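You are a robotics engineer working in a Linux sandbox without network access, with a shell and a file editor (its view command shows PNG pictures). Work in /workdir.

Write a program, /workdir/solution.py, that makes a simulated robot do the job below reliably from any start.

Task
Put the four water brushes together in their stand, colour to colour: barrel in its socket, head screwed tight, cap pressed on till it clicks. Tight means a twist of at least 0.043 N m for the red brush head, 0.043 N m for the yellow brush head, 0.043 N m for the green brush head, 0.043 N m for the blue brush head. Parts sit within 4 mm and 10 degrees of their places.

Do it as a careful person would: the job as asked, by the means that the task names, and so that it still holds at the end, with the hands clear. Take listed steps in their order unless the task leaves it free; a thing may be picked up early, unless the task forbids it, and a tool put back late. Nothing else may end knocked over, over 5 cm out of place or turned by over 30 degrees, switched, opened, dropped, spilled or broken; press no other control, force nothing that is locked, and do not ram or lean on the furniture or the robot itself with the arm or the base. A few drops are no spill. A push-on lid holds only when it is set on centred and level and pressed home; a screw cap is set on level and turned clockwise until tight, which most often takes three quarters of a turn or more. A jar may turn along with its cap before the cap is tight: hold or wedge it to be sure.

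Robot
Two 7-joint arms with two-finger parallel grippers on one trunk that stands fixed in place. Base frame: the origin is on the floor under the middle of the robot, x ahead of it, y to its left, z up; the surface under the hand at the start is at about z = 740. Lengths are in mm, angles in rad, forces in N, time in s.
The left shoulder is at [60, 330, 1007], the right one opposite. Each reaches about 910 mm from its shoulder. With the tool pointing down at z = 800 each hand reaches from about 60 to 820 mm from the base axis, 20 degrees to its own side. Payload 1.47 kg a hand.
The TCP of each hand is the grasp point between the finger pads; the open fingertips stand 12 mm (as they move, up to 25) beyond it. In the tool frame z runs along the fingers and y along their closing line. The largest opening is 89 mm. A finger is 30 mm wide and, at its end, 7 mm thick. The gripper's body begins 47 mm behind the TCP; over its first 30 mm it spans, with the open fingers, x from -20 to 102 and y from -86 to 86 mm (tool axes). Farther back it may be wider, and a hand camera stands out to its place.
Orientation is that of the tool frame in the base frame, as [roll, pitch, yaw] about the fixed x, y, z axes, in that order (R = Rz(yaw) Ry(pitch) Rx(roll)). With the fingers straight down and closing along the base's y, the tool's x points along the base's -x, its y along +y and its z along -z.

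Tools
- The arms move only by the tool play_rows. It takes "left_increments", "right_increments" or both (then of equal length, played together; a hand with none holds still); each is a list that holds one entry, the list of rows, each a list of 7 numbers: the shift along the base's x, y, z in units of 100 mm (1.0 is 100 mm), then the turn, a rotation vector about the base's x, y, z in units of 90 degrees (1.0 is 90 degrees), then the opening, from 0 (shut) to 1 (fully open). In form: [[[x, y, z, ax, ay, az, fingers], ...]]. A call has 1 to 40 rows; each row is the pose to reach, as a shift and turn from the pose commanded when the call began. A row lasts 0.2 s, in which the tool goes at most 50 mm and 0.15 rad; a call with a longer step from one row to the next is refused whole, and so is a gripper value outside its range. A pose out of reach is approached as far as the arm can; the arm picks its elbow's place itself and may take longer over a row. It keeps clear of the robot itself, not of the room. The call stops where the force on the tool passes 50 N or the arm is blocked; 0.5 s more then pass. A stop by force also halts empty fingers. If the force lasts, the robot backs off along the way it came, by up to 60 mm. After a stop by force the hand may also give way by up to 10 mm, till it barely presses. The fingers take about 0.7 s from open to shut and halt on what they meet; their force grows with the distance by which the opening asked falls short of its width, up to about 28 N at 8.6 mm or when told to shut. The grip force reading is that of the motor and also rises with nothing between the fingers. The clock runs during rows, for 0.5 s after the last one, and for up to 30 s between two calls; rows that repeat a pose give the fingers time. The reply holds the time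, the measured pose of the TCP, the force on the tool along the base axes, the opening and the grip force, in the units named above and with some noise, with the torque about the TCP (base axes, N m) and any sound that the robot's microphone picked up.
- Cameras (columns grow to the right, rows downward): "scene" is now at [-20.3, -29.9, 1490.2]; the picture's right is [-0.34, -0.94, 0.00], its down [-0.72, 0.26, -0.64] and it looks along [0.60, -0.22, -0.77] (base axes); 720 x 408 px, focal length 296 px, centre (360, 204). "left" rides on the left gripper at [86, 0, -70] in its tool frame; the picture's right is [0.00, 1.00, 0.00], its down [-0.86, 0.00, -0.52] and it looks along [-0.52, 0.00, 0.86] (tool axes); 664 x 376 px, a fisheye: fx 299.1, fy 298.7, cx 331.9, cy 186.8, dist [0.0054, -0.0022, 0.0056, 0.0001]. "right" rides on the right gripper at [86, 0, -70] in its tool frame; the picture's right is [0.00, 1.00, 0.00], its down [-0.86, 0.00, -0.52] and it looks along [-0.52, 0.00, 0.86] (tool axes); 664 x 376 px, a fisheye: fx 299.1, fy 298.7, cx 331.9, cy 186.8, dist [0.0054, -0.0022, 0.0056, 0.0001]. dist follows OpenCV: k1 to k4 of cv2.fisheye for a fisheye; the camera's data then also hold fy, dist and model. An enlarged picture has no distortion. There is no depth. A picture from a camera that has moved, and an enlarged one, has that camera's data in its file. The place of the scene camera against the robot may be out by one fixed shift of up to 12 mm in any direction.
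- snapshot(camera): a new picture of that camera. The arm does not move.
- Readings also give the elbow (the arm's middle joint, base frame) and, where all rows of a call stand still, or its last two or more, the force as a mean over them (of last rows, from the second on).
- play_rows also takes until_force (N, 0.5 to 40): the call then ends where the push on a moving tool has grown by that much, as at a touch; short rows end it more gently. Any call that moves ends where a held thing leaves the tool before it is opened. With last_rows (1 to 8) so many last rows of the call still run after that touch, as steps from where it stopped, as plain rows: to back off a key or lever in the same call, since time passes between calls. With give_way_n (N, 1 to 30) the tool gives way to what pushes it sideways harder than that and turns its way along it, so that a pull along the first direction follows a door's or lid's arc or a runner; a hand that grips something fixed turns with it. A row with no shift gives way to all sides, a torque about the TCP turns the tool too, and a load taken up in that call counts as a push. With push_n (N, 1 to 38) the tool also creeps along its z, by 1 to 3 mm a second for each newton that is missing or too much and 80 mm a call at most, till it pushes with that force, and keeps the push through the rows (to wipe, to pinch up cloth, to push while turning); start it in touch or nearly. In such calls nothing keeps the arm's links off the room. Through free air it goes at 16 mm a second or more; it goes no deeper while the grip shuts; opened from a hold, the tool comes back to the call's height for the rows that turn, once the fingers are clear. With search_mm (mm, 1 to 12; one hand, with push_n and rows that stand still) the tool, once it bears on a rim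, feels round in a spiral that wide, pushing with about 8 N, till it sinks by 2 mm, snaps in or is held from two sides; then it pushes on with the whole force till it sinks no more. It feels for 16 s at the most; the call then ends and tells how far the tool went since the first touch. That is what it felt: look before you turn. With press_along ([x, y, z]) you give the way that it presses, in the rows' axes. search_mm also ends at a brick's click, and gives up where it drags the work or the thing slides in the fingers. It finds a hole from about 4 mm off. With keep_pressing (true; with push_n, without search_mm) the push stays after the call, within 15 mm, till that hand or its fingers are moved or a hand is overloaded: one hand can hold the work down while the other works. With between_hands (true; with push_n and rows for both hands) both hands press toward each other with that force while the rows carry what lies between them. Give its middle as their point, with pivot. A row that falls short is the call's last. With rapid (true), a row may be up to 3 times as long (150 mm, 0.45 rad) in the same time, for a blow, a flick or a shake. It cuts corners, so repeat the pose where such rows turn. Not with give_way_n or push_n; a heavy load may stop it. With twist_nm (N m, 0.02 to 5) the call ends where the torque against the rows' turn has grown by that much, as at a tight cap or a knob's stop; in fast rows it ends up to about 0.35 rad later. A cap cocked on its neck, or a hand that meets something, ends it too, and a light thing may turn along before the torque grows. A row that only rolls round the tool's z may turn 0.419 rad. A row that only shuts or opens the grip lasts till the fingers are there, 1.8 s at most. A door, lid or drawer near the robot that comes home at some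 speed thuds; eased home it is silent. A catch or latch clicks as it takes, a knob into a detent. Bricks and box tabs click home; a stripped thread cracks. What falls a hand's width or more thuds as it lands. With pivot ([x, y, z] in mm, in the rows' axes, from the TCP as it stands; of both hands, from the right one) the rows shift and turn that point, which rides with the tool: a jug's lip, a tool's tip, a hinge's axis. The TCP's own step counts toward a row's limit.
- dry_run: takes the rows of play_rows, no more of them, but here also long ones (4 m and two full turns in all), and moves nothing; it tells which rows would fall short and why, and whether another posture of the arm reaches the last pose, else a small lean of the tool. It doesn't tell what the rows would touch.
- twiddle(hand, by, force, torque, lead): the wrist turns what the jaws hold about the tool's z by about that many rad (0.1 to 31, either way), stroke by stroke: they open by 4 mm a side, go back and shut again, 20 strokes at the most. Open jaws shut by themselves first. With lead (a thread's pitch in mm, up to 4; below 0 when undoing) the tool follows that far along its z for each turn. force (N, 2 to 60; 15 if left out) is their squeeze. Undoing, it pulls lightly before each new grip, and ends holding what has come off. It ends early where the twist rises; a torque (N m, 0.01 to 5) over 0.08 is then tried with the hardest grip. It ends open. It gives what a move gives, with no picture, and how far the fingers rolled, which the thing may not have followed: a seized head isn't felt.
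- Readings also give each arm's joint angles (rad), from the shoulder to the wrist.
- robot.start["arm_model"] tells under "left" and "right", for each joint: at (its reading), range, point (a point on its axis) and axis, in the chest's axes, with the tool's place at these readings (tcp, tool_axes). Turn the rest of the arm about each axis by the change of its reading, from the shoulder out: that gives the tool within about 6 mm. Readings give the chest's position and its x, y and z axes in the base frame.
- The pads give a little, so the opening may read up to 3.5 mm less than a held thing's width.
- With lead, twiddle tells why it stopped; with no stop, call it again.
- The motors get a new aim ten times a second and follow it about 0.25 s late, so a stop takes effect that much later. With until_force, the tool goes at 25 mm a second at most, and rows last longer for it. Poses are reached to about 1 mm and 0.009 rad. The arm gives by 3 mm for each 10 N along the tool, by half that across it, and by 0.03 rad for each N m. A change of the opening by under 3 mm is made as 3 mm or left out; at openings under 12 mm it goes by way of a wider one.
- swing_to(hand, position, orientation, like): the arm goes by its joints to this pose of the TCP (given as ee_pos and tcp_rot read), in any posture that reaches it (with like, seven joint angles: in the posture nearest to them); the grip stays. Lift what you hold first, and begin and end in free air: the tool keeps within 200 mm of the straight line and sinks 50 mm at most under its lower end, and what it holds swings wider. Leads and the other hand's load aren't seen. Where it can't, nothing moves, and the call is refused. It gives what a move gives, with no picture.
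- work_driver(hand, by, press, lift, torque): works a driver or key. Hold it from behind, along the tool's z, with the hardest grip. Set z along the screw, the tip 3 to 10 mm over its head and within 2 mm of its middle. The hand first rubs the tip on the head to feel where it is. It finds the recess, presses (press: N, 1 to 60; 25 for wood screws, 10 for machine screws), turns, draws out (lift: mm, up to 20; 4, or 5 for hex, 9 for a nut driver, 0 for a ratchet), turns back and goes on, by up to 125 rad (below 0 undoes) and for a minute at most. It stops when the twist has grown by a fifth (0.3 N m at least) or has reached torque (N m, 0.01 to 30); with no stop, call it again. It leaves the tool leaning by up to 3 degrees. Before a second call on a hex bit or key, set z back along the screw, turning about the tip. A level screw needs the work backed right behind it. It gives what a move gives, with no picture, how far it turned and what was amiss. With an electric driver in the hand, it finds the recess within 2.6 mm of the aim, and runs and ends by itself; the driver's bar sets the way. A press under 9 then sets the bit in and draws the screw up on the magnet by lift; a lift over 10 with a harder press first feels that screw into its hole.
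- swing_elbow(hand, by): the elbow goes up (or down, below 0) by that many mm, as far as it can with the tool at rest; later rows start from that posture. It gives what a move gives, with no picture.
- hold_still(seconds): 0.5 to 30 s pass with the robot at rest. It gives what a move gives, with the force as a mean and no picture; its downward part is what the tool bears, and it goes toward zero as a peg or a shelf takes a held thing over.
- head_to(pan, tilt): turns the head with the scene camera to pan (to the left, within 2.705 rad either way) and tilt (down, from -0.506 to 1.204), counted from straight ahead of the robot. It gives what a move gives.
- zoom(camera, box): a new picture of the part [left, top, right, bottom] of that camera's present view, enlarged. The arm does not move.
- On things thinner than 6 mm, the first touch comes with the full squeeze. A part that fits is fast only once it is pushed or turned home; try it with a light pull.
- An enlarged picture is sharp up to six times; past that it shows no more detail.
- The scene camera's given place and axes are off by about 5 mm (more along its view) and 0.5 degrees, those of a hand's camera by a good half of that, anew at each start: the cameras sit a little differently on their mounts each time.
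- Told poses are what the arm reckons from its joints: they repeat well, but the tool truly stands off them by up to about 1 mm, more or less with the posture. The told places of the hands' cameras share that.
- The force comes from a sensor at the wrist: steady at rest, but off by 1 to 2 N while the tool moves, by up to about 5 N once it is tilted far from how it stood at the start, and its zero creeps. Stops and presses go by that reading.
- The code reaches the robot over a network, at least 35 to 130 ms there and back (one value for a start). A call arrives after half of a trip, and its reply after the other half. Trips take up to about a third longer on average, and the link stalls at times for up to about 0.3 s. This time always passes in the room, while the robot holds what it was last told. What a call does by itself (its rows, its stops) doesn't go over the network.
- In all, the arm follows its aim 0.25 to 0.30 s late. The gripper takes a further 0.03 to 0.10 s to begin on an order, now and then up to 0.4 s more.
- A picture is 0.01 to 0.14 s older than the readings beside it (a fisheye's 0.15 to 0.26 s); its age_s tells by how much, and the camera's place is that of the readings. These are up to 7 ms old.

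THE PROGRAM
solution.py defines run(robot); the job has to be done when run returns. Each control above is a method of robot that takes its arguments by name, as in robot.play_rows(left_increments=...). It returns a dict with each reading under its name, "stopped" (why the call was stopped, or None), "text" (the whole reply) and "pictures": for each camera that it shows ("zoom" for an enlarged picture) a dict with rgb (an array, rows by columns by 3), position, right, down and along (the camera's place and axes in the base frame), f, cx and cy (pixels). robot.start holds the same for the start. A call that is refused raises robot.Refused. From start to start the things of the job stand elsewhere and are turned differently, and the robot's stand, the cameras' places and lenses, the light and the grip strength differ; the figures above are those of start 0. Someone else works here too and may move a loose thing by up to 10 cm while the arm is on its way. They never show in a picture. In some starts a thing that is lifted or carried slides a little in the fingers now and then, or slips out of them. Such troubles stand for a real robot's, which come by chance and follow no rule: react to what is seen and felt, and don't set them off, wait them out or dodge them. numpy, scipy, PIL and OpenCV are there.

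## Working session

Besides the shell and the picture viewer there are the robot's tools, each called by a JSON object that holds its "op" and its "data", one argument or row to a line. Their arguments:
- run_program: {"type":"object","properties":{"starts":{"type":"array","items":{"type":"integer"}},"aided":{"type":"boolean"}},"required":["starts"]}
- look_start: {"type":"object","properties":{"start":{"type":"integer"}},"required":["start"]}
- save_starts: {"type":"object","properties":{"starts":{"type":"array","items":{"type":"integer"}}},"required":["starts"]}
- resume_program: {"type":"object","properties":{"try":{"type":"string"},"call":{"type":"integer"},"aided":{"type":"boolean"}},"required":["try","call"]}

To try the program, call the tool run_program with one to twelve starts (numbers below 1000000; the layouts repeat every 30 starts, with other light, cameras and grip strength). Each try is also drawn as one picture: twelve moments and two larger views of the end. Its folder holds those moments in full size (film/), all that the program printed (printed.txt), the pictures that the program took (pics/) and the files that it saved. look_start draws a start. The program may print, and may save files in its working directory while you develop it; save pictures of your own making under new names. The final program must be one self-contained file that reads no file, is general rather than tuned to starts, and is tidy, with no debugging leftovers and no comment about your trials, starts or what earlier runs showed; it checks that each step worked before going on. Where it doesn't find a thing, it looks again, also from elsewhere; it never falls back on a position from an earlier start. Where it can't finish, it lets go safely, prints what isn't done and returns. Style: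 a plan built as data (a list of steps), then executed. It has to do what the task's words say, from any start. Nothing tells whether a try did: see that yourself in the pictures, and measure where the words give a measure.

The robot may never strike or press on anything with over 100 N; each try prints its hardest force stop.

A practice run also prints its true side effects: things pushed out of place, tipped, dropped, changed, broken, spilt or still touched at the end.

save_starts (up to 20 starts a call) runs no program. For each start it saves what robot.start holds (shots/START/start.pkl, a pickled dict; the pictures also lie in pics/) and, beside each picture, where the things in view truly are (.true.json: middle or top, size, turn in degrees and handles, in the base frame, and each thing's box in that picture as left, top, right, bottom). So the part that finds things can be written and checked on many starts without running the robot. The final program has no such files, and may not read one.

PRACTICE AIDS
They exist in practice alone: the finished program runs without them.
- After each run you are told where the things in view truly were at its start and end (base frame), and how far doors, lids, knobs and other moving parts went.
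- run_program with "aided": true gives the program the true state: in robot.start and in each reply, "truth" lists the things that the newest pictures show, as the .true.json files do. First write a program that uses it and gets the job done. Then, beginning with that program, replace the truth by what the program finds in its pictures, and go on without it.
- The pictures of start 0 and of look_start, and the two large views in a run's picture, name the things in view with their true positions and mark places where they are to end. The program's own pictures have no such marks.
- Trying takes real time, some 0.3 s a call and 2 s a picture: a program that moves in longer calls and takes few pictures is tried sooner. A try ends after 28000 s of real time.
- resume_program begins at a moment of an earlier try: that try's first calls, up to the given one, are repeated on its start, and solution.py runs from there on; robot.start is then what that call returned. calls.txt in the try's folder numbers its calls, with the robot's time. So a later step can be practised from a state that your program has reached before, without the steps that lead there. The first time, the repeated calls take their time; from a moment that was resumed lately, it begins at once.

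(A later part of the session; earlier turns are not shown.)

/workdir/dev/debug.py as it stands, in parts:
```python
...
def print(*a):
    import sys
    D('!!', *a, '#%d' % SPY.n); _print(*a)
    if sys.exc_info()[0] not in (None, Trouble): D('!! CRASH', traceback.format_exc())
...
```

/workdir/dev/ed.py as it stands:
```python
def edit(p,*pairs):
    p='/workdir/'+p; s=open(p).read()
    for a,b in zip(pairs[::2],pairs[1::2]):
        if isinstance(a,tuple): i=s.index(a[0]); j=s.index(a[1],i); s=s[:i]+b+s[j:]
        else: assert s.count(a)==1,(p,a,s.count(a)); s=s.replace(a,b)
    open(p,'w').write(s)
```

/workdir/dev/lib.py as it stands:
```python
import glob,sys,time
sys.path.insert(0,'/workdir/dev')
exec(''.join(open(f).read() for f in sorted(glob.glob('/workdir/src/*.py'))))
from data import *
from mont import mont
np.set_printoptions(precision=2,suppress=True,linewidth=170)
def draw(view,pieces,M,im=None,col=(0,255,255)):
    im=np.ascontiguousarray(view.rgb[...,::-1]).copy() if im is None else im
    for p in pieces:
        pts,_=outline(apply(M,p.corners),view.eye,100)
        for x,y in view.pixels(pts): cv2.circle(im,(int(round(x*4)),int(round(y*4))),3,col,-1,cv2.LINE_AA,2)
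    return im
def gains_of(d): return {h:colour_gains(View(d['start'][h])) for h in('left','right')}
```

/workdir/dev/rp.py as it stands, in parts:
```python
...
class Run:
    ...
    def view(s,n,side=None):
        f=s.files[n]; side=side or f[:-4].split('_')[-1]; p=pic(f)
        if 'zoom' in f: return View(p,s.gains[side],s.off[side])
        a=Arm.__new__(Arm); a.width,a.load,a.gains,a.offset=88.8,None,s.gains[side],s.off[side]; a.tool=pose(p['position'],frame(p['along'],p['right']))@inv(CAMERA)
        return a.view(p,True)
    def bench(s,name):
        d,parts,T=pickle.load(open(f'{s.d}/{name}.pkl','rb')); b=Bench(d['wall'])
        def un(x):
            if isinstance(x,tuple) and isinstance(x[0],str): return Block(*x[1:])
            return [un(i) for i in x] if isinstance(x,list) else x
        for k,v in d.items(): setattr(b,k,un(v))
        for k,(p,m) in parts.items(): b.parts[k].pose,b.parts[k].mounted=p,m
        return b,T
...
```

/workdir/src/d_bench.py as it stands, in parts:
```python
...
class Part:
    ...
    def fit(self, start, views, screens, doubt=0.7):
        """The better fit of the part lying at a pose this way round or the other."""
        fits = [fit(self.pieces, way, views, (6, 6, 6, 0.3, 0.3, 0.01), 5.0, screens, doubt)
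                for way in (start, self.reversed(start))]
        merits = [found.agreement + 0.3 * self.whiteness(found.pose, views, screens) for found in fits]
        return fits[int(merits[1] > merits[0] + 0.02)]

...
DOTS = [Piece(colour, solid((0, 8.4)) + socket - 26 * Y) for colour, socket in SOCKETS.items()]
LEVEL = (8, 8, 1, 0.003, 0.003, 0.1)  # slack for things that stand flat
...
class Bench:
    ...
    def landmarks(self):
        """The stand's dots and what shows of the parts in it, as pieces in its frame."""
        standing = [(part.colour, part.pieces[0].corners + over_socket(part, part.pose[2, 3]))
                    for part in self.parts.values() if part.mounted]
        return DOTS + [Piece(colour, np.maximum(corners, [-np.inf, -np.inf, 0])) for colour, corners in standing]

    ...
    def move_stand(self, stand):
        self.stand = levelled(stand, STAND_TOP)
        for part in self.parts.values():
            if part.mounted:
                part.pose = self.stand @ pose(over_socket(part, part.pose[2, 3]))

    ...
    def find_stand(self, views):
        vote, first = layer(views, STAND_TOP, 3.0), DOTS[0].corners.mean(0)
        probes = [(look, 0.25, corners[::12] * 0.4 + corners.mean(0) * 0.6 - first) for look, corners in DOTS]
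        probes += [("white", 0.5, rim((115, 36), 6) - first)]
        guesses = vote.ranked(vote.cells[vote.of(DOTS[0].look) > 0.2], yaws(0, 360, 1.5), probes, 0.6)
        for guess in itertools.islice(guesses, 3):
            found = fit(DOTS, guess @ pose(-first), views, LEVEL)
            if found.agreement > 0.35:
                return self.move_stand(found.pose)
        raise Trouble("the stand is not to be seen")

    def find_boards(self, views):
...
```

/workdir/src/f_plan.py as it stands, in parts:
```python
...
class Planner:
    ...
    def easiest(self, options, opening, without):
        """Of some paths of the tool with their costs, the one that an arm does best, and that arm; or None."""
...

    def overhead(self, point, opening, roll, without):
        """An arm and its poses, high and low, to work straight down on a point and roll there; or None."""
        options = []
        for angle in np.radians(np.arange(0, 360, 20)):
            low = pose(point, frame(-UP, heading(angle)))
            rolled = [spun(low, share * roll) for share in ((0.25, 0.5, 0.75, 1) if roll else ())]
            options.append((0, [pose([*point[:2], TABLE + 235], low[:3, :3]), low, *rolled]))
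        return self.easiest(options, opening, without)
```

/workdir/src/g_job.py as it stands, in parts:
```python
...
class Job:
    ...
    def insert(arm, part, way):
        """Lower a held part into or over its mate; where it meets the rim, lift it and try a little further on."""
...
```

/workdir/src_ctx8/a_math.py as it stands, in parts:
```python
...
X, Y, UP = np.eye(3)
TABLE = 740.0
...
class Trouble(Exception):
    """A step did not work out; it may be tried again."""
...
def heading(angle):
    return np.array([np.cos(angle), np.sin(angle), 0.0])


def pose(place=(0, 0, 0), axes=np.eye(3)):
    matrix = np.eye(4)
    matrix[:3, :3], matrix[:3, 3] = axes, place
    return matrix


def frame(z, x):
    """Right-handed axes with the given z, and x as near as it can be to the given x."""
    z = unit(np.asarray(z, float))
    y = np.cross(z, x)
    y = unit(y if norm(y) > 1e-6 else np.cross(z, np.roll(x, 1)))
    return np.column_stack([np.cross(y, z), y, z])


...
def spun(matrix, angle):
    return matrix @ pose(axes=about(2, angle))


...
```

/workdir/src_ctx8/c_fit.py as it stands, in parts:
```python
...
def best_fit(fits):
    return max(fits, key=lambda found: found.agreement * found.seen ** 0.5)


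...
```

{"op": "run_program", "data": {
  "starts": [49,55,56,57,58,59,60,38,61,62,63,64],
  "aided": true
}}

```text
start 49: the program ran to its end; ended at 1428 s after 710 calls; force stops 0; side effects: none; picture: runs/044_start49/film.png
truly, at the start (base frame, mm): brush stand middle [518.0, 53.0, 760.0], turned -73.0 degrees; red brush barrel middle [524.0, -343.0, 764.0], turned -84.0 degrees; yellow brush barrel middle [514.0, -240.0, 764.0], turned -84.0 degrees; green brush barrel middle [529.0, -395.0, 764.0], turned -84.0 degrees; blue brush barrel middle [519.0, -291.0, 764.0], turned -84.0 degrees; red brush head middle [774.0, -127.0, 748.0], turned -44.0 degrees; red brush cap middle [697.0, -115.0, 756.0], turned 140.0 degrees; yellow brush head middle [648.0, -14.0, 755.0], turned -105.0 degrees; yellow brush cap middle [774.0, 81.0, 748.0], turned -137.0 degrees; green brush head middle [568.0, -113.0, 746.0], turned -140.0 degrees; green brush cap middle [631.0, -142.0, 747.0], turned -16.0 degrees; blue brush head middle [684.0, 77.0, 755.0], turned -117.0 degrees; blue brush cap middle [716.0, -207.0, 756.0], turned -168.0 degrees; barrel board middle [520.0, -317.0, 748.0], turned -84.0 degrees
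truly, at the end (base frame, mm): brush stand middle [518.0, 52.0, 760.0], turned -73.0 degrees; red brush barrel middle [499.0, 135.0, 799.0], turned -73.0 degrees; yellow brush barrel middle [515.0, 81.0, 799.0], turned -75.0 degrees; green brush barrel middle [532.0, 27.0, 799.0], turned -76.0 degrees; blue brush barrel middle [548.0, -26.0, 799.0], turned -75.0 degrees; red brush head middle [499.0, 135.0, 868.0], turned -174.0 degrees; red brush cap middle [499.0, 135.0, 881.0], turned -163.0 degrees; yellow brush head middle [515.0, 81.0, 868.0], turned -167.0 degrees; yellow brush cap middle [515.0, 81.0, 881.0], turned -128.0 degrees; green brush head middle [532.0, 27.0, 868.0], turned -172.0 degrees; green brush cap middle [532.0, 27.0, 881.0], turned 175.0 degrees; blue brush head middle [548.0, -26.0, 868.0], turned -63.0 degrees; blue brush cap middle [548.0, -26.0, 881.0], turned -179.0 degrees; barrel board middle [520.0, -317.0, 748.0], turned -84.0 degrees
All four brushes are assembled.

start 55: the program ran to its end; ended at 1415 s after 707 calls; force stops 0; side effects: none; picture: runs/044_start55/film.png
truly, at the start (base frame, mm): brush stand middle [538.0, -16.0, 760.0], turned 60.0 degrees; red brush barrel middle [518.0, -322.0, 764.0], turned -77.0 degrees; yellow brush barrel middle [495.0, -221.0, 764.0], turned -77.0 degrees; green brush barrel middle [529.0, -373.0, 764.0], turned -77.0 degrees; blue brush barrel middle [506.0, -272.0, 764.0], turned -77.0 degrees; red brush head middle [784.0, 134.0, 748.0], turned -160.0 degrees; red brush cap middle [783.0, 97.0, 747.0], turned -162.0 degrees; yellow brush head middle [723.0, 81.0, 746.0], turned -83.0 degrees; yellow brush cap middle [668.0, -86.0, 753.0],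 turned -136.0 degrees; green brush head middle [768.0, -239.0, 751.0], turned -11.0 degrees; green brush cap middle [689.0, -141.0, 756.0], turned 73.0 degrees; blue brush head middle [687.0, -193.0, 755.0], turned -44.0 degrees; blue brush cap middle [706.0, -287.0, 756.0], turned -5.0 degrees; barrel board middle [510.0, -297.0, 748.0], turned -77.0 degrees; peg board middle [716.0, -163.0, 749.0], turned -89.0 degrees; stamp frame middle [605.0, 323.0, 774.0], turned -90.0 degrees
truly, at the end (base frame, mm): brush stand middle [538.0, -16.0, 760.0], turned 60.0 degrees; red brush barrel middle [490.0, -85.0, 799.0], turned -121.0 degrees; yellow brush barrel middle [519.0, -38.0, 799.0], turned -120.0 degrees; green brush barrel middle [547.0, 11.0, 799.0], turned -122.0 degrees; blue brush barrel middle [575.0, 59.0, 799.0], turned -122.0 degrees; red brush head middle [490.0, -85.0, 868.0], turned 167.0 degrees; red brush cap middle [490.0, -85.0, 881.0], turned 166.0 degrees; yellow brush head middle [519.0, -38.0, 868.0], turned 145.0 degrees; yellow brush cap middle [519.0, -38.0, 881.0], turned 142.0 degrees; green brush head middle [547.0, 11.0, 868.0], turned 123.0 degrees; green brush cap middle [547.0, 11.0, 881.0], turned 164.0 degrees; blue brush head middle [575.0, 59.0, 868.0], turned 136.0 degrees; blue brush cap middle [575.0, 59.0, 881.0], turned 179.0 degrees; barrel board middle [510.0, -297.0, 748.0], turned -77.0 degrees
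All four brushes are assembled.

start 56: the program ran to its end; ended at 1577 s after 808 calls; force stops 0; side effects: none; picture: runs/044_start56/film.png
truly, at the start (base frame, mm): brush stand middle [450.0, -19.0, 760.0], turned 167.0 degrees; red brush barrel middle [419.0, -248.0, 764.0], turned -113.0 degrees; yellow brush barrel middle [460.0, -153.0, 764.0], turned -113.0 degrees; green brush barrel middle [398.0, -296.0, 764.0], turned -113.0 degrees; blue brush barrel middle [440.0, -200.0, 764.0], turned -113.0 degrees; red brush head middle [591.0, -109.0, 748.0], turned 74.0 degrees; red brush cap middle [758.0, -114.0, 748.0], turned -81.0 degrees; yellow brush head middle [666.0, -354.0, 755.0], turned -131.0 degrees; yellow brush cap middle [734.0, -342.0, 748.0], turned -169.0 degrees; green brush head middle [679.0, -284.0, 755.0], turned 122.0 degrees; green brush cap middle [633.0, -487.0, 748.0], turned -102.0 degrees; blue brush head middle [634.0, -22.0, 750.0], turned 168.0 degrees; blue brush cap middle [741.0, -274.0, 748.0], turned 9.0 degrees; barrel board middle [428.0, -224.0, 748.0], turned -113.0 degrees; stamp frame middle [555.0, 273.0, 774.0], turned -90.0 degrees; peg board middle [685.0, -197.0, 749.0], turned -90.0 degrees
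truly, at the end (base frame, mm): brush stand middle [450.0, -19.0, 760.0], turned 167.0 degrees; red brush barrel middle [531.0, -43.0, 799.0], turned -13.0 degrees; yellow brush barrel middle [476.0, -31.0, 799.0], turned -13.0 degrees; green brush barrel middle [421.0, -18.0, 799.0], turned -13.0 degrees; blue brush barrel middle [367.0, -6.0, 799.0], turned -13.0 degrees; red brush head middle [531.0, -43.0, 868.0], turned -60.0 degrees; red brush cap middle [531.0, -43.0, 881.0], turned 8.0 degrees; yellow brush head middle [476.0, -31.0, 868.0], turned 85.0 degrees; yellow brush cap middle [476.0, -31.0, 881.0], turned -42.0 degrees; green brush head middle [421.0, -18.0, 868.0], turned -76.0 degrees; green brush cap middle [421.0, -18.0, 881.0], turned -154.0 degrees; blue brush head middle [367.0, -6.0, 868.0], turned 144.0 degrees; blue brush cap middle [367.0, -6.0, 881.0], turned 173.0 degrees; barrel board middle [428.0, -224.0, 748.0], turned -113.0 degrees; stamp frame middle [555.0, 273.0, 774.0], turned -90.0 degrees
set on the red cap: the red cap slipped out of the fingers
set on the green cap: the green cap slipped out of the fingers
All four brushes are assembled.

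start 57: the program ran to its end; ended at 1456 s after 745 calls; force stops 0; side effects: none; picture: runs/044_start57/film.png
truly, at the start (base frame, mm): brush stand middle [553.0, 11.0, 760.0], turned 178.0 degrees; red brush barrel middle [647.0, -363.0, 764.0], turned -90.0 degrees; yellow brush barrel middle [647.0, -259.0, 764.0], turned -90.0 degrees; green brush barrel middle [647.0, -415.0, 764.0], turned -90.0 degrees; blue brush barrel middle [647.0, -311.0, 764.0], turned -90.0 degrees; red brush head middle [740.0, 71.0, 748.0], turned -142.0 degrees; red brush cap middle [739.0, -214.0, 753.0], turned -168.0 degrees; yellow brush head middle [503.0, -274.0, 748.0], turned -73.0 degrees; yellow brush cap middle [845.0, -310.0, 748.0], turned -52.0 degrees; green brush head middle [536.0, -136.0, 748.0], turned 0.0 degrees; green brush cap middle [748.0, -416.0, 748.0], turned 134.0 degrees; blue brush head middle [843.0, -163.0, 746.0], turned -57.0 degrees; blue brush cap middle [726.0, -61.0, 747.0], turned -61.0 degrees; barrel board middle [645.0, -337.0, 748.0], turned -90.0 degrees; peg board middle [785.0, -198.0, 749.0], turned -90.0 degrees
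truly, at the end (base frame, mm): brush stand middle [553.0, 11.0, 760.0], turned 178.0 degrees; red brush barrel middle [637.0, 2.0, 799.0], turned -6.0 degrees; yellow brush barrel middle [580.0, 4.0, 799.0], turned -3.0 degrees; green brush barrel middle [524.0, 6.0, 799.0], turned -5.0 degrees; blue brush barrel middle [468.0, 7.0, 799.0], turned 175.0 degrees; red brush head middle [637.0, 2.0, 868.0], turned 88.0 degrees; red brush cap middle [637.0, 2.0, 881.0], turned 141.0 degrees; yellow brush head middle [580.0, 4.0, 868.0], turned -93.0 degrees; yellow brush cap middle [580.0, 4.0, 881.0], turned -77.0 degrees; green brush head middle [524.0, 6.0, 868.0], turned 80.0 degrees; green brush cap middle [525.0, 5.0, 882.0], turned 101.0 degrees; blue brush head middle [468.0, 7.0, 868.0], turned 61.0 degrees; blue brush cap middle [468.0, 7.0, 881.0], turned -168.0 degrees
set on the red cap: the red cap is not where it was
All four brushes are assembled.

start 58: the program ran to its end; ended at 1567 s after 807 calls; force stops 0; side effects: none; picture: runs/044_start58/film.png
truly, at the start (base frame, mm): brush stand middle [539.0, -38.0, 760.0], turned -86.0 degrees; red brush barrel middle [548.0, -379.0, 764.0], turned -90.0 degrees; yellow brush barrel middle [547.0, -275.0, 764.0], turned -90.0 degrees; green brush barrel middle [549.0, -431.0, 764.0], turned -90.0 degrees; blue brush barrel middle [548.0, -327.0, 764.0], turned -90.0 degrees; red brush head middle [629.0, -111.0, 748.0], turned -34.0 degrees; red brush cap middle [737.0, -393.0, 756.0], turned -16.0 degrees; yellow brush head middle [322.0, -206.0, 746.0], turned -38.0 degrees; yellow brush cap middle [710.0, -114.0, 756.0], turned -139.0 degrees; green brush head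 middle [431.0, -27.0, 748.0], turned -109.0 degrees; green brush cap middle [617.0, -200.0, 747.0], turned 129.0 degrees; blue brush head middle [687.0, 34.0, 746.0], turned -84.0 degrees; blue brush cap middle [741.0, -221.0, 756.0], turned -179.0 degrees; barrel board middle [547.0, -353.0, 748.0], turned -90.0 degrees; stamp frame middle [555.0, 273.0, 774.0], turned -90.0 degrees
truly, at the end (base frame, mm): brush stand middle [539.0, -38.0, 760.0], turned -86.0 degrees; red brush barrel middle [539.0, 46.0, 799.0], turned -86.0 degrees; yellow brush barrel middle [542.0, -10.0, 799.0], turned -87.0 degrees; green brush barrel middle [547.0, -65.0, 799.0], turned -86.0 degrees; blue brush barrel middle [551.0, -121.0, 799.0], turned -89.0 degrees; red brush head middle [539.0, 46.0, 868.0], turned 25.0 degrees; red brush cap middle [539.0, 46.0, 881.0], turned -177.0 degrees; yellow brush head middle [542.0, -10.0, 868.0], turned 178.0 degrees; yellow brush cap middle [542.0, -10.0, 881.0], turned -166.0 degrees; green brush head middle [547.0, -65.0, 868.0], turned -41.0 degrees; green brush cap middle [547.0, -65.0, 881.0], turned 156.0 degrees; blue brush head middle [551.0, -121.0, 868.0], turned 67.0 degrees; blue brush cap middle [551.0, -121.0, 881.0], turned -176.0 degrees; stamp frame middle [555.0, 273.0, 774.0], turned -90.0 degrees; barrel board middle [547.0, -353.0, 748.0], turned -90.0 degrees
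set on the yellow cap: the yellow cap slipped out of the fingers
All four brushes are assembled.

start 59: the program ran to its end; ended at 1818 s after 969 calls; force stops 0; side effects: none; picture: runs/044_start59/film.png
truly, at the start (base frame, mm): brush stand middle [598.0, -10.0, 760.0], turned 98.0 degrees; red brush barrel middle [481.0, -305.0, 764.0], turned -68.0 degrees; yellow brush barrel middle [442.0, -209.0, 764.0], turned -68.0 degrees; green brush barrel middle [500.0, -354.0, 764.0], turned -68.0 degrees; blue brush barrel middle [461.0, -257.0, 764.0], turned -68.0 degrees; red brush head middle [790.0, 83.0, 748.0], turned 177.0 degrees; red brush cap middle [768.0, -234.0, 747.0], turned -178.0 degrees; yellow brush head middle [717.0, -28.0, 755.0], turned 105.0 degrees; yellow brush cap middle [568.0, -445.0, 747.0], turned -50.0 degrees; green brush head middle [714.0, 65.0, 748.0], turned 11.0 degrees; green brush cap middle [634.0, -316.0, 748.0], turned -5.0 degrees; blue brush head middle [757.0, -261.0, 746.0], turned 13.0 degrees; blue brush cap middle [715.0, -347.0, 756.0], turned -74.0 degrees; barrel board middle [470.0, -282.0, 748.0], turned -68.0 degrees; peg board middle [710.0, -169.0, 749.0], turned -93.0 degrees; stamp frame middle [605.0, 323.0, 774.0], turned -90.0 degrees
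truly, at the end (base frame, mm): brush stand middle [598.0, -10.0, 760.0], turned 98.0 degrees; red brush barrel middle [603.0, -94.0, 799.0], turned -82.0 degrees; yellow brush barrel middle [596.0, -39.0, 799.0], turned -83.0 degrees; green brush barrel middle [588.0, 17.0, 799.0], turned -85.0 degrees; blue brush barrel middle [580.0, 72.0, 799.0], turned -82.0 degrees; red brush head middle [603.0, -94.0, 868.0], turned 178.0 degrees; red brush cap middle [603.0, -94.0, 881.0], turned 100.0 degrees; yellow brush head middle [596.0, -39.0, 868.0], turned 167.0 degrees; yellow brush cap middle [596.0, -39.0, 881.0], turned -156.0 degrees; green brush head middle [588.0, 17.0, 868.0], turned 175.0 degrees; green brush cap middle [588.0, 17.0, 881.0], turned -33.0 degrees; blue brush head middle [580.0, 72.0, 872.0], turned -35.0 degrees; blue brush cap middle [720.0, -348.0, 757.0], turned -73.0 degrees; barrel board middle [470.0, -282.0, 748.0], turned -68.0 degrees
set on the blue head: the blue head slipped out of the fingers
set on the blue head: the right hand did not get where it was sent
set on the blue head: the stand is not where it was
set on the red cap: the stand is not where it was
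screw the blue head tight: no hand reaches the blue head from above
screw the blue head tight: no hand reaches the blue head from above
screw the blue head tight: no hand reaches the blue head from above
screw the blue head tight: no hand reaches the blue head from above
screw the blue head tight: no hand reaches the blue head from above
screw the blue head tight: no hand reaches the blue head from above
Not done: screw the blue head tight; set on the blue cap; press the blue cap home

start 60: the program ran to its end; ended at 1463 s after 755 calls; force stops 0; side effects: none; picture: runs/044_start60/film.png
truly, at the start (base frame, mm): brush stand middle [492.0, -121.0, 760.0], turned -99.0 degrees; red brush barrel middle [547.0, -413.0, 764.0], turned -90.0 degrees; yellow brush barrel middle [547.0, -310.0, 764.0], turned -90.0 degrees; green brush barrel middle [547.0, -465.0, 764.0], turned -90.0 degrees; blue brush barrel middle [547.0, -361.0, 764.0], turned -90.0 degrees; red brush head middle [625.0, -221.0, 748.0], turned -123.0 degrees; red brush cap middle [746.0, -410.0, 747.0], turned -62.0 degrees; yellow brush head middle [600.0, -109.0, 746.0], turned 69.0 degrees; yellow brush cap middle [635.0, -485.0, 748.0], turned -19.0 degrees; green brush head middle [719.0, -94.0, 754.0], turned 15.0 degrees; green brush cap middle [705.0, -178.0, 756.0], turned 131.0 degrees; blue brush head middle [417.0, -426.0, 748.0], turned 97.0 degrees; blue brush cap middle [750.0, -255.0, 748.0], turned -14.0 degrees; barrel board middle [545.0, -387.0, 748.0], turned -90.0 degrees; peg board middle [685.0, -248.0, 749.0], turned -90.0 degrees; stamp frame middle [555.0, 223.0, 774.0], turned -90.0 degrees
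truly, at the end (base frame, mm): brush stand middle [492.0, -121.0, 760.0], turned -99.0 degrees; red brush barrel middle [511.0, -40.0, 799.0], turned -100.0 degrees; yellow brush barrel middle [503.0, -95.0, 799.0], turned -101.0 degrees; green brush barrel middle [494.0, -150.0, 799.0], turned -100.0 degrees; blue brush barrel middle [485.0, -205.0, 799.0], turned 79.0 degrees; red brush head middle [511.0, -40.0, 868.0], turned 138.0 degrees; red brush cap middle [511.0, -40.0, 881.0], turned 155.0 degrees; yellow brush head middle [503.0, -95.0, 868.0], turned -28.0 degrees; yellow brush cap middle [503.0, -95.0, 881.0], turned 139.0 degrees; green brush head middle [494.0, -150.0, 868.0], turned -17.0 degrees; green brush cap middle [494.0, -150.0, 881.0], turned 172.0 degrees; blue brush head middle [485.0, -205.0, 868.0], turned -66.0 degrees; blue brush cap middle [485.0, -205.0, 881.0], turned -100.0 degrees; red letter peg middle [507.0, 503.0, 762.0], turned -90.0 degrees; barrel board middle [545.0, -388.0, 748.0], turned -90.0 degrees; stamp frame middle [555.0, 223.0, 774.0], turned -90.0 degrees
All four brushes are assembled.

start 38: the program ran to its end; ended at 1527 s after 748 calls; force stops 0; side effects: none; picture: runs/044_start38/film.png
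truly, at the start (base frame, mm): brush stand middle [571.0, -171.0, 760.0], turned 0.0 degrees; red brush barrel middle [647.0, -413.0, 764.0], turned -90.0 degrees; yellow brush barrel middle [647.0, -309.0, 764.0], turned -90.0 degrees; green brush barrel middle [647.0, -465.0, 764.0], turned -90.0 degrees; blue brush barrel middle [647.0, -361.0, 764.0], turned -90.0 degrees; red brush head middle [840.0, -416.0, 748.0], turned 170.0 degrees; red brush cap middle [732.0, -419.0, 752.0], turned 179.0 degrees; yellow brush head middle [552.0, -257.0, 746.0], turned -140.0 degrees; yellow brush cap middle [560.0, -104.0, 748.0], turned 63.0 degrees; green brush head middle [638.0, -91.0, 748.0], turned -110.0 degrees; green brush cap middle [549.0, -336.0, 747.0], turned -158.0 degrees; blue brush head middle [628.0, -1.0, 746.0], turned 65.0 degrees; blue brush cap middle [733.0, -496.0, 748.0], turned -88.0 degrees; barrel board middle [645.0, -387.0, 748.0], turned -90.0 degrees; stamp frame middle [655.0, 223.0, 774.0], turned -90.0 degrees
truly, at the end (base frame, mm): brush stand middle [571.0, -171.0, 760.0], turned 0.0 degrees; red brush barrel middle [487.0, -166.0, 799.0], turned -1.0 degrees; yellow brush barrel middle [543.0, -166.0, 799.0], turned 178.0 degrees; green brush barrel middle [599.0, -165.0, 799.0], turned -2.0 degrees; blue brush barrel middle [655.0, -165.0, 799.0], turned 0.0 degrees; red brush head middle [487.0, -166.0, 868.0], turned 95.0 degrees; red brush cap middle [487.0, -166.0, 881.0], turned 108.0 degrees; yellow brush head middle [543.0, -166.0, 868.0], turned 93.0 degrees; yellow brush cap middle [543.0, -166.0, 881.0], turned 81.0 degrees; green brush head middle [599.0, -165.0, 868.0], turned -63.0 degrees; green brush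 cap middle [599.0, -165.0, 881.0], turned -104.0 degrees; blue brush head middle [655.0, -165.0, 868.0], turned -98.0 degrees; blue brush cap middle [655.0, -165.0, 881.0], turned -106.0 degrees
All four brushes are assembled.

start 61: the program ran to its end; ended at 1277 s after 632 calls; force stops 0; side effects: none; picture: runs/044_start61/film.png
truly, at the start (base frame, mm): brush stand middle [477.0, -134.0, 760.0], turned -1.0 degrees; red brush barrel middle [547.0, -413.0, 764.0], turned -90.0 degrees; yellow brush barrel middle [547.0, -309.0, 764.0], turned -90.0 degrees; green brush barrel middle [547.0, -465.0, 764.0], turned -90.0 degrees; blue brush barrel middle [547.0, -361.0, 764.0], turned -90.0 degrees; red brush head middle [555.0, -237.0, 748.0], turned -116.0 degrees; red brush cap middle [562.0, -521.0, 748.0], turned -173.0 degrees; yellow brush head middle [720.0, -349.0, 755.0], turned -3.0 degrees; yellow brush cap middle [678.0, -202.0, 756.0], turned -55.0 degrees; green brush head middle [678.0, 22.0, 748.0], turned -41.0 degrees; green brush cap middle [623.0, -213.0, 752.0], turned -173.0 degrees; blue brush head middle [424.0, -244.0, 748.0], turned 92.0 degrees; blue brush cap middle [441.0, -372.0, 748.0], turned -162.0 degrees; barrel board middle [545.0, -387.0, 748.0], turned -90.0 degrees; stamp frame middle [555.0, 223.0, 774.0], turned -90.0 degrees; thumb nut middle [680.0, 202.0, 756.0], turned 90.0 degrees
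truly, at the end (base frame, mm): brush stand middle [477.0, -134.0, 760.0], turned -1.0 degrees; red brush barrel middle [393.0, -127.0, 799.0], turned -3.0 degrees; yellow brush barrel middle [449.0, -127.0, 799.0], turned -4.0 degrees; green brush barrel middle [504.0, -128.0, 799.0], turned -1.0 degrees; blue brush barrel middle [561.0, -129.0, 799.0], turned -4.0 degrees; red brush head middle [393.0, -127.0, 868.0], turned 114.0 degrees; red brush cap middle [393.0, -127.0, 881.0], turned 61.0 degrees; yellow brush head middle [449.0, -127.0, 868.0], turned 80.0 degrees; yellow brush cap middle [449.0, -127.0, 881.0], turned 78.0 degrees; green brush head middle [504.0, -128.0, 868.0], turned -142.0 degrees; green brush cap middle [504.0, -128.0, 881.0], turned -84.0 degrees; blue brush head middle [561.0, -129.0, 868.0], turned -50.0 degrees; blue brush cap middle [561.0, -129.0, 881.0], turned 124.0 degrees; red letter peg middle [507.0, 503.0, 762.0], turned -90.0 degrees; barrel board middle [545.0, -387.0, 748.0], turned -90.0 degrees; stamp frame middle [555.0, 223.0, 774.0], turned -90.0 degrees
set on the green head: the fingers missed the green head
All four brushes are assembled.

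start 62: the program ran to its end; ended at 1387 s after 706 calls; force stops 0; side effects: none; picture: runs/044_start62/film.png
truly, at the start (base frame, mm): brush stand middle [441.0, -99.0, 760.0], turned -24.0 degrees; red brush barrel middle [477.0, -350.0, 764.0], turned -101.0 degrees; yellow brush barrel middle [496.0, -247.0, 764.0], turned -101.0 degrees; green brush barrel middle [467.0, -401.0, 764.0], turned -101.0 degrees; blue brush barrel middle [487.0, -298.0, 764.0], turned -101.0 degrees; red brush head middle [686.0, -62.0, 746.0], turned -63.0 degrees; red brush cap middle [680.0, -158.0, 756.0], turned -50.0 degrees; yellow brush head middle [632.0, -261.0, 746.0], turned -118.0 degrees; yellow brush cap middle [496.0, -547.0, 748.0], turned -104.0 degrees; green brush head middle [613.0, -149.0, 748.0], turned -108.0 degrees; green brush cap middle [757.0, -468.0, 752.0], turned 47.0 degrees; blue brush head middle [633.0, 52.0, 748.0], turned 34.0 degrees; blue brush cap middle [765.0, -398.0, 747.0], turned -180.0 degrees; barrel board middle [480.0, -324.0, 748.0], turned -101.0 degrees; peg board middle [703.0, -285.0, 749.0], turned -88.0 degrees; stamp frame middle [555.0, 223.0, 774.0], turned -90.0 degrees
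truly, at the end (base frame, mm): brush stand middle [441.0, -99.0, 760.0], turned -24.0 degrees; red brush barrel middle [367.0, -59.0, 799.0], turned 153.0 degrees; yellow brush barrel middle [418.0, -82.0, 799.0], turned -27.0 degrees; green brush barrel middle [469.0, -105.0, 799.0], turned -25.0 degrees; blue brush barrel middle [520.0, -128.0, 799.0], turned -28.0 degrees; red brush head middle [367.0, -59.0, 868.0], turned -85.0 degrees; red brush cap middle [367.0, -59.0, 881.0], turned 114.0 degrees; yellow brush head middle [418.0, -82.0, 868.0], turned 179.0 degrees; yellow brush cap middle [418.0, -82.0, 881.0], turned 39.0 degrees; green brush head middle [469.0, -105.0, 868.0], turned -90.0 degrees; green brush cap middle [469.0, -105.0, 881.0], turned -114.0 degrees; blue brush head middle [520.0, -128.0, 868.0], turned -48.0 degrees; blue brush cap middle [521.0, -129.0, 882.0], turned -103.0 degrees; barrel board middle [480.0, -324.0, 748.0], turned -101.0 degrees; red letter peg middle [507.0, 503.0, 762.0], turned -90.0 degrees; stamp frame middle [555.0, 223.0, 774.0], turned -90.0 degrees
All four brushes are assembled.

start 63: the program ran to its end; ended at 1405 s after 716 calls; force stops 0; side effects: none; picture: runs/044_start63/film.png
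truly, at the start (base frame, mm): brush stand middle [544.0, -25.0, 760.0], turned 10.0 degrees; red brush barrel middle [597.0, -413.0, 764.0], turned -90.0 degrees; yellow brush barrel middle [597.0, -309.0, 764.0], turned -90.0 degrees; green brush barrel middle [597.0, -465.0, 764.0], turned -90.0 degrees; blue brush barrel middle [597.0, -361.0, 764.0], turned -90.0 degrees; red brush head middle [475.0, -128.0, 748.0], turned 124.0 degrees; red brush cap middle [561.0, -547.0, 748.0], turned 31.0 degrees; yellow brush head middle [540.0, -191.0, 746.0], turned -153.0 degrees; yellow brush cap middle [657.0, -208.0, 747.0], turned -88.0 degrees; green brush head middle [736.0, 24.0, 748.0], turned -63.0 degrees; green brush cap middle [798.0, -289.0, 748.0], turned 155.0 degrees; blue brush head middle [719.0, -507.0, 748.0], turned -124.0 degrees; blue brush cap middle [683.0, -273.0, 747.0], turned 162.0 degrees; barrel board middle [595.0, -387.0, 748.0], turned -90.0 degrees; stamp frame middle [605.0, 223.0, 774.0], turned -90.0 degrees
truly, at the end (base frame, mm): brush stand middle [544.0, -25.0, 760.0], turned 10.0 degrees; red brush barrel middle [460.0, -34.0, 799.0], turned 9.0 degrees; yellow brush barrel middle [515.0, -23.0, 799.0], turned 9.0 degrees; green brush barrel middle [570.0, -14.0, 799.0], turned 8.0 degrees; blue brush barrel middle [625.0, -4.0, 799.0], turned 10.0 degrees; red brush head middle [460.0, -34.0, 868.0], turned 82.0 degrees; red brush cap middle [460.0, -34.0, 881.0], turned 100.0 degrees; yellow brush head middle [515.0, -23.0, 868.0], turned -39.0 degrees; yellow brush cap middle [515.0, -23.0, 881.0], turned -88.0 degrees; green brush head middle [570.0, -14.0, 868.0], turned 72.0 degrees; green brush cap middle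 [570.0, -14.0, 881.0], turned 130.0 degrees; blue brush head middle [625.0, -4.0, 868.0], turned 79.0 degrees; blue brush cap middle [625.0, -4.0, 881.0], turned -92.0 degrees
All four brushes are assembled.

start 64: the program ran to its end; ended at 1585 s after 739 calls; force stops 0; side effects: none; picture: runs/044_start64/film.png
truly, at the start (base frame, mm): brush stand middle [555.0, -167.0, 760.0], turned -90.0 degrees; red brush barrel middle [421.0, -479.0, 764.0], turned -121.0 degrees; yellow brush barrel middle [475.0, -390.0, 764.0], turned -121.0 degrees; green brush barrel middle [395.0, -524.0, 764.0], turned -121.0 degrees; blue brush barrel middle [448.0, -435.0, 764.0], turned -121.0 degrees; red brush head middle [483.0, -154.0, 748.0], turned 149.0 degrees; red brush cap middle [438.0, -254.0, 747.0], turned -115.0 degrees; yellow brush head middle [641.0, -404.0, 751.0], turned -78.0 degrees; yellow brush cap middle [621.0, -54.0, 748.0], turned 66.0 degrees; green brush head middle [678.0, -203.0, 755.0], turned 123.0 degrees; green brush cap middle [622.0, -262.0, 748.0], turned 43.0 degrees; blue brush head middle [470.0, -284.0, 748.0], turned -84.0 degrees; blue brush cap middle [753.0, -119.0, 748.0], turned 86.0 degrees; barrel board middle [434.0, -456.0, 748.0], turned -121.0 degrees; stamp frame middle [555.0, 173.0, 774.0], turned -90.0 degrees; thumb nut middle [680.0, 153.0, 756.0], turned 90.0 degrees
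truly, at the end (base frame, mm): brush stand middle [555.0, -167.0, 760.0], turned -90.0 degrees; red brush barrel middle [561.0, -83.0, 799.0], turned -93.0 degrees; yellow brush barrel middle [561.0, -139.0, 799.0], turned -92.0 degrees; green brush barrel middle [561.0, -195.0, 799.0], turned -92.0 degrees; blue brush barrel middle [561.0, -251.0, 799.0], turned -93.0 degrees; red brush head middle [561.0, -83.0, 868.0], turned 130.0 degrees; red brush cap middle [561.0, -83.0, 881.0], turned 137.0 degrees; yellow brush head middle [561.0, -139.0, 868.0], turned -82.0 degrees; yellow brush cap middle [561.0, -139.0, 881.0], turned -175.0 degrees; green brush head middle [561.0, -195.0, 868.0], turned -168.0 degrees; green brush cap middle [561.0, -195.0, 881.0], turned -180.0 degrees; blue brush head middle [561.0, -251.0, 868.0], turned -96.0 degrees; blue brush cap middle [561.0, -251.0, 881.0], turned -88.0 degrees; barrel board middle [434.0, -456.0, 748.0], turned -121.0 degrees; red letter peg middle [507.0, 453.0, 762.0], turned -90.0 degrees; letter rack middle [540.0, 453.0, 749.0], turned -90.0 degrees
stand the green barrel: there is no room to take the green barrel
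All four brushes are assembled.
```

```bash
cd /workdir; n=$(grep -n "^set on the blue head" runs/044_start59/debug.txt | head -1 | cut -d: -f1); sed -n "$n,$((n+62))p" runs/044_start59/debug.txt | cut -c1-170; ls runs/044_start59/*.pkl; grep -B6 -A6 "no room" runs/044_start64/debug.txt | cut -c1-170
```

```text
set on the blue head #455 t 959.00
  pick blue head right (25, 1, 14, 45, 0) m4.5 cost 8.7  cpu 2.73
  ASIDE for blue head False
  NUDGE blue head False [0. 0. 0.] #455 err [-2.   0.6  1.6] tilt 97/103
  loose blue head ag 0.74 rev 0.46 white 0.60 -0.39 moved [0.1 2.2 0.2] err [-1.5  2.8  1.1] tilt 99/103
  pick blue head right (25, 1, 14, 45, 0) m4.5 cost 6.7  cpu 0.79
  ASIDE for blue head False
  NUDGE blue head False [0. 0. 0.] #463 err [-1.5  2.8  1.1] tilt 99/103
   #471 play_rows stopped in row 4 (right hand): the held thing left the tool;  
  took False w 0.00 F [-0.9 -0.2  0.6] off [-0.   0.1 22.3]
!! set on the blue head: the blue head slipped out of the fingers #471
 survey #472
  missing [] [(array([ 0.6, -2.6,  1.2]), True), (array([-0.7,  2.3,  2.6]), True)]
  pick blue head right (25, 1, 0, 0, 0) m0.7 cost 7.8  cpu 2.04
  ASIDE for blue head False
   #500 play_rows None  OUT OF REACH
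   #501 play_rows None  OUT OF REACH
   #502 play_rows None  OUT OF REACH
  NUDGE blue head None [0. 0. 0.] #502 err [-4.2  1.3  4.1] tilt 82/93
  took False w 0.00 F [-0.9  0.   0.7] off [  9.6  10.3 102.9]
!! set on the blue head: the right hand did not get where it was sent #502
   #503 play_rows None  OUT OF REACH
 survey #503
  missing [] [(array([ 0.6, -2.6,  1.2]), True), (array([-0.7,  2.3,  2.6]), True)]
  pick blue head right (25, 1, 0, 0, 0) m2 cost 5.6  cpu 1.35
  loose blue head ag 0.85 rev 0.48 white 0.60 -0.39 moved [-0.4  2.2 -0.4] err [-1.7  1.9  0.9] tilt 90/93
  pick blue head right (25, 1, 0, 0, 0) m2 cost 5.2  cpu 0.94
  took True w 16.80 F [-0.3  0.3  0.7] off [0.1 0.2 0.2]
  lay down blue head #541
  pick blue head left (38, 0, 0, 0, 1) m4.5 cost 1.6 M cpu 1.82
  loose blue head ag 0.94 rev 0.49 white 0.60 -0.40 moved [0.6 0.2 1.1] err [-0.6 -0.8  0.6] tilt 102/103
  pick blue head left (53, 0, 0, 0, 1) m4.5 cost 5.0 M cpu 1.99
  took True w 16.80 F [-0.5 -0.1  0.1] off [ 0.4  0.2 -0.4]
  stand ag 0.15 seen 0.35 moved [ 1.7  4.  -0.1] err [-25.1  -0.1]
!! set on the blue head: the stand is not where it was #565
  lay down blue head #565
 survey #570
  missing [] [(array([ 0.6, -2.6,  1.2]), True), (array([-0.7,  2.3,  2.6]), True)]
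set on the red cap #592 t 1204.70
  pick red cap right (35, 0, 0, 0, 0) m4.5 cost 0.6 M cpu 0.48
  loose red cap ag 0.93 rev 0.81 white 0.00 0.00 moved [-0.   0.1 -0.4] err [-0.3  0.2  0.5] tilt 90/90
  pick red cap right (35, 0, 0, 0, 0) m4.5 cost 0.7 M cpu 0.29
  took True w 14.50 F [-0.6 -0.5  0.9] off [ 0.2 -0.1 -0. ]
  stand ag 0.07 seen 0.46 moved [ 0.3 -2.1 -0. ] err [-25.7  -6.6]
!! set on the red cap: the stand is not where it was #608
  lay down red cap #608
 survey #613
  missing [] [(array([ 0.6, -2.6,  1.2]), True), (array([-0.7,  2.3,  2.6]), True)]
  pick red cap right (35, 0, 0, 0, 0) m4.5 cost 1.2 M cpu 3.80
  loose red cap ag 0.99 rev 0.84 white 0.00 0.00 moved [-0.3  0.8  0. ] err [-0.8  0.   0.5] tilt 90/90
  pick red cap right (35, 0, 0, 0, 0) m4.5 cost 0.9 M cpu 1.18
  took True w 14.50 F [-1.4 -0.5  1.2] off [ 0.4 -0.6  0.1]
  stand ag 0.72 seen 0.35 moved [-1.  -3.4 -0.2] err [-1.7 -4.1]
  grip ag 0.69 base moved [-0.1 -0.  -0.7] turn [-0.   0.2 -0. ] err [-1.5  2.4 -2. ] tilt 0/0
  mounted red head ag 0.83 seen 0.65 moved [-0.1  0.6 -2.3] z 841.74 err [-2.  -3.5 -1.8] tilt 0/0 
  grip ag 0.62 base moved [-0.2 -0.  -0.1] turn [0.  0.2 0. ] err [-1.3  1.3 -1.8] tilt 0/0
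  mounted red head ag 0.84 seen 0.63 moved [-0.1  0.5 -0.3] z 841.45 err [-2.  -3.1 -2.1] tilt 0/0 
  insert right angle 255 cost 0.00 back/side/up [-0.5  1.1  0.5] F [-0.2  0.8  2.2] w 14.50
  mounted red cap ag 0.95 seen 0.87 moved [-0.8 -0.2  0.2] z 858.12 err [-1.8 -3.2 -1.9] tilt 0/0 
press the red cap home #664 t 1336.10
  stand ag 0.68 seen 0.37 moved [0.5 0.8 0. ] err [-1.2 -3.3]
  mounted red cap ag 0.89 seen 0.71 moved [-0.4  2.7  0.1] z 858.24 err [-1.  -0.6 -1.8] tilt 0/0 
   #670 play_rows None snap 
runs/044_start59/b0455.pkl
runs/044_start59/b0463.pkl
runs/044_start59/b0496.pkl
runs/044_start59/b0526.pkl
runs/044_start59/b0535.pkl
runs/044_start59/b0556.pkl
runs/044_start59/data.pkl
  insert right angle 0 cost 0.00 back/side/up [-0.7  0.4  1.3] F [ 3.  -0.6  1. ] w 20.10
  mounted yellow barrel ag 0.98 seen 0.60 moved [ 0.5 -0.1 -1.5] z 746.53 err [-1. -0. -1.] tilt 0/0 
stand the green barrel #88 t 154.80
  pick green barrel None cpu 0.83
  ASIDE for green barrel False
  NUDGE green barrel False [0. 0. 0.] #88 err [-1.3  0.6 -1.6] tilt 90/90
!! stand the green barrel: there is no room to take the green barrel #88
 survey #88
  missing [] [(array([-3.4,  2.9,  4.4]), True), (array([-0.3,  3.4, -4.5]), True)]
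  pick green barrel right (0, 0, 0, 0, 0) m4.5 cost 0.5  cpu 0.22
  loose green barrel ag 0.92 rev 0.80 white 0.35 -0.40 moved [-1.3  1.7  0. ] err [-0.7  0.8  0.1] tilt 90/90
  pick green barrel right (0, 0, 0, 0, 0) m4.5 cost 0.7  cpu 0.30
  took True w 20.10 F [0.1 0.1 0.1] off [ 0.   0.1 -0.2]
```

```bash
cd /workdir; n=$(grep -n "^set on the blue head" runs/044_start59/debug.txt | sed -n 2p | cut -d: -f1); sed -n "$n,$((n+26))p" runs/044_start59/debug.txt | cut -c1-170; cd dev; cat > t_st.py <<'E'
from rp import *
R=Run('044',59)
ns=sorted(R.files)
def views(lo,hi): return [R.view(n) for n in ns if lo<n<hi and 'zoom' not in R.files[n]][:8]
b,T=R.bench('b0455'); true=b.stand.copy(); print(true[:3,3],T['brush stand'])
for lo in (472,503,570,613):
    vs=views(lo,lo+40); b.move_stand(true); b.find_stand(vs); print(lo,len(vs),b.stand[:3,3]-true[:3,3],fit(DOTS,b.stand,vs,LEVEL).agreement, fit(DOTS,true,vs,LEVEL).agreement)
    s=b.stand.copy(); b.move_stand(true); print('   landmarks',[fit(b.landmarks(),x,vs,LEVEL)[1:] for x in (s,true)])
E
python3 t_st.py
```

```text
set on the blue head #799 t 1558.40
  pick blue head left (45, 0, 0, 0, 2) m4.5 cost 1.2 M cpu 1.39
  loose blue head ag 0.86 rev 0.33 white 0.60 -0.40 moved [ 0.1 -1.1  0.2] err [-0.3 -1.   0.2] tilt 94/94
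  pick blue head left (38, 0, 0, 0, 1) m4.5 cost 2.3 M cpu 2.57
  took True w 16.80 F [-0.4 -0.1  0. ] off [-0.1 -0.1 -0.5]
  stand ag 0.89 seen 0.72 moved [-0.1  1.  -0. ] err [-0.9  0.3]
  grip ag 0.27 base moved [-0.   0.   3.6] turn [0. 0. 0.] err [-3.3 -1.1  3.3] tilt 0/8
  mounted blue barrel ag 0.95 seen 0.60 moved [0.1 0.  0.9] z 746.47 err [-1.7 -0.4 -1. ] tilt 0/0 
  grip ag 0.27 base moved [ 0.   0.  -0.1] turn [ 0. -0. -0.] err [-3.6 -1.2  2.7] tilt 0/8
  mounted blue barrel ag 0.94 seen 0.53 moved [ 0.1 -0.   0.2] z 746.65 err [-1.6 -0.4 -0.9] tilt 0/0 
   feel stop [559.7  65.  866.9] [-0.2  0.1  0.9]
   feel free [558.7  69.3 863.3] [0.1 0.  2.4]
  insert left angle 180 cost 0.00 back/side/up [-0.   0.4  4.3] F [0.1 0.  2.4] w 16.80
  mounted blue head ag 0.86 seen 0.86 moved [ 0.  -0.   1.5] z 847.84 err [-0.8  0.6  0.3] tilt 0/0 
screw the blue head tight #834 t 1608.10
!! screw the blue head tight: no hand reaches the blue head from above #834
 survey #834
  missing [] [(array([ 0.6, -2.6,  1.2]), True), (array([-0.7,  2.3,  2.6]), True)]
!! screw the blue head tight: no hand reaches the blue head from above #859
 survey #859
  missing [] [(array([ 0.6, -2.6,  1.2]), True), (array([-0.7,  2.3,  2.6]), True)]
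!! screw the blue head tight: no hand reaches the blue head from above #880
 survey #880
  missing [] [(array([ 0.6, -2.6,  1.2]), True), (array([-0.7,  2.3,  2.6]), True)]
draw the hands back #901 t 1706.40
make room round the stand #902 t 1715.00
screw the blue head tight #902 t 1715.00
[597.52  -9.39 780.  ] {'name': 'brush stand', 'centre': [598.0, -10.0, 760.0], 'size': [230.0, 72.0, 40.0], 'yaw': 98.0, 'tilt': 0, 'foot_top_z': [740.0, 780.0]}
472 8 [-0.5  -1.62  0.  ] 0.6063891572306126 0.6063647005872612
   landmarks [(np.float64(0.7431438606765696), np.float64(0.5287520391517129)), (np.float64(0.7429966875522673), np.float64(0.5289559543230016))]
503 8 [-26.31  -4.75   0.  ] 0.45833196670635223 0.5799254722850727
   landmarks [(np.float64(0.11778200436048886), np.float64(0.4938825448613377)), (np.float64(0.7582242354009144), np.float64(0.5146818923327896))]
570 8 [-25.39  -5.24   0.  ] 0.4699680914049294 0.49824548851111483
   landmarks [(np.float64(0.11840223712220103), np.float64(0.44881729200652526)), (np.float64(0.757905530763935), np.float64(0.46961663947797716))]
613 8 [-0.14 -1.25  0.  ] 0.5476632131874736 0.5476795183670156
   landmarks [(np.float64(0.7313036214282036), np.float64(0.5383360522022839)), (np.float64(0.7305275960825075), np.float64(0.5383360522022839))]
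```

```bash
cd /workdir; python3 - <<'E'
import sys; sys.path.insert(0,'dev')
from ed import edit
edit('src/d_bench.py',
'''        for guess in itertools.islice(guesses, 3):
            found = fit(DOTS, guess @ pose(-first), views, LEVEL)
            if found.agreement > 0.35:
                return self.move_stand(found.pose)
        raise Trouble("the stand is not to be seen")
''','''        starts = [guess @ pose(-first) for guess in itertools.islice(guesses, 4)]
        starts += [] if self.stand is None else [self.stand]
        fits = [fit(self.landmarks(), start, views, LEVEL) for start in starts]
        if not fits or best_fit(fits).agreement < 0.35:
            raise Trouble("the stand is not to be seen")
        self.move_stand(best_fit(fits).pose)
''')
edit('src/f_plan.py',
('    def overhead(self, point, opening, roll, without):','        return self.easiest(options, opening, without)'),
'''    def overhead(self, point, opening, rolls, without):
        """An arm and its poses, high and low, to work straight down on a point and roll there; or None.

        The first of the rolls is the best.
        """
        options = []
        for (rank, roll), angle in itertools.product(enumerate(rolls), np.radians(np.arange(0, 360, 20))):
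            low = pose(point, frame(-UP, heading(angle)))
            rolled = [spun(low, share * roll) for share in ((0.25, 0.5, 0.75, 1) if roll else ())]
            options.append((4 * rank, [pose([*point[:2], TABLE + 235], low[:3, :3]), low, *rolled]))
''')
E
tail -22 src/f_plan.py; cd dev; python3 t_st.py; cat t_why.py | head -30
```

```text
            gain = min(room(10 * way), room(20 * way)) - room(0)
            if room(0) > 14 or gain < 4 or room(20 * way, beside) < min(room(0, beside), 0):
                continue
            for ahead, facing, lean in itertools.product((0, 4, 8), (1, -1), (0, 0.25, 0.45, 0.6)):
                tilt = turn(np.cross(UP, way) * lean)
                low = pose(middle + tilt @ (rise * UP + ahead * way), tilt @ frame(-UP, facing * way))
                end = shifted(low, (26 - 2 * ahead) * unit(way + tilt @ way))
                cost = abs(np.cos(angle)) - gain / 3 + ahead / 5 + 3 * lean
                options.append((cost, [shifted(low, 90 * UP), low, end]))
        return self.easiest(options, 0, [part])

    def overhead(self, point, opening, rolls, without):
        """An arm and its poses, high and low, to work straight down on a point and roll there; or None.

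        The first of the rolls is the best.
        """
        options = []
        for (rank, roll), angle in itertools.product(enumerate(rolls), np.radians(np.arange(0, 360, 20))):
            low = pose(point, frame(-UP, heading(angle)))
            rolled = [spun(low, share * roll) for share in ((0.25, 0.5, 0.75, 1) if roll else ())]
            options.append((4 * rank, [pose([*point[:2], TABLE + 235], low[:3, :3]), low, *rolled]))
        return self.easiest(options, opening, without)
[597.52  -9.39 780.  ] {'name': 'brush stand', 'centre': [598.0, -10.0, 760.0], 'size': [230.0, 72.0, 40.0], 'yaw': 98.0, 'tilt': 0, 'foot_top_z': [740.0, 780.0]}
472 8 [-0.53 -1.3   0.  ] 0.6063838274518973 0.6063647005872612
   landmarks [(np.float64(0.7431066742670224), np.float64(0.5287520391517129)), (np.float64(0.7429966875522673), np.float64(0.5289559543230016))]
503 8 [-0.54 -0.94  0.  ] 0.5800038427314244 0.5799254722850727
   landmarks [(np.float64(0.7583774902333785), np.float64(0.5146818923327896)), (np.float64(0.7582242354009144), np.float64(0.5146818923327896))]
570 8 [-0.4  -0.93  0.  ] 0.49935166478254006 0.49824548851111483
   landmarks [(np.float64(0.758080517056823), np.float64(0.46961663947797716)), (np.float64(0.757905530763935), np.float64(0.46961663947797716))]
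613 8 [-0.59 -1.13  0.  ] 0.5476289235575228 0.5476795183670156
   landmarks [(np.float64(0.7310827144020978), np.float64(0.5383360522022839)), (np.float64(0.7305275960825075), np.float64(0.5383360522022839))]
from rp import *
from collections import Counter
r,st,bn,c,k=sys.argv[1:6]
R=Run(r,st); b,T=R.bench(bn); A,P=R.arms(b); p=b.parts[c,k]; print(p.middle(),p.pose[:3,2],T[f'{c} brush {k}']['centre'],'wall',b.wall)
around=b.blocks(p); mid=p.middle(); near=[o for o in around if distance(mid,[o],260)<260]; W=near+p.blocks(p.pose); seen=set(); n=0
for h in sorted(holds(p,p.pose,False),key=lambda h:h.cost):
    if h.way in seen: continue
    if P.hand_fits(h,W,near):
        seen.add(h.way); ab=shifted(h.tool,70*UP); L=list(P.looks(h,mid,p.height,ab,W))
        print(h.way,h.margin,round(h.cost,1),'looks',len(L),[(a.side,round(P.reach_cost(a,[ab,h.tool],around),1),[round(P.reach_cost(a,[*l,ab,h.tool],around),1) for _,l in L]) for a in A])
    elif n<8 and h.margin==4.5:
        n+=1; rs=[room_along([h.tool,shifted(h.tool,70*UP)],hand_balls(opening_for(h)),[o]) for o in W]; o=W[int(np.argmin(rs))]
        print('  no',h.way,round(min(rs),1),o.pose[:3,3],o.half,o.radius)
```

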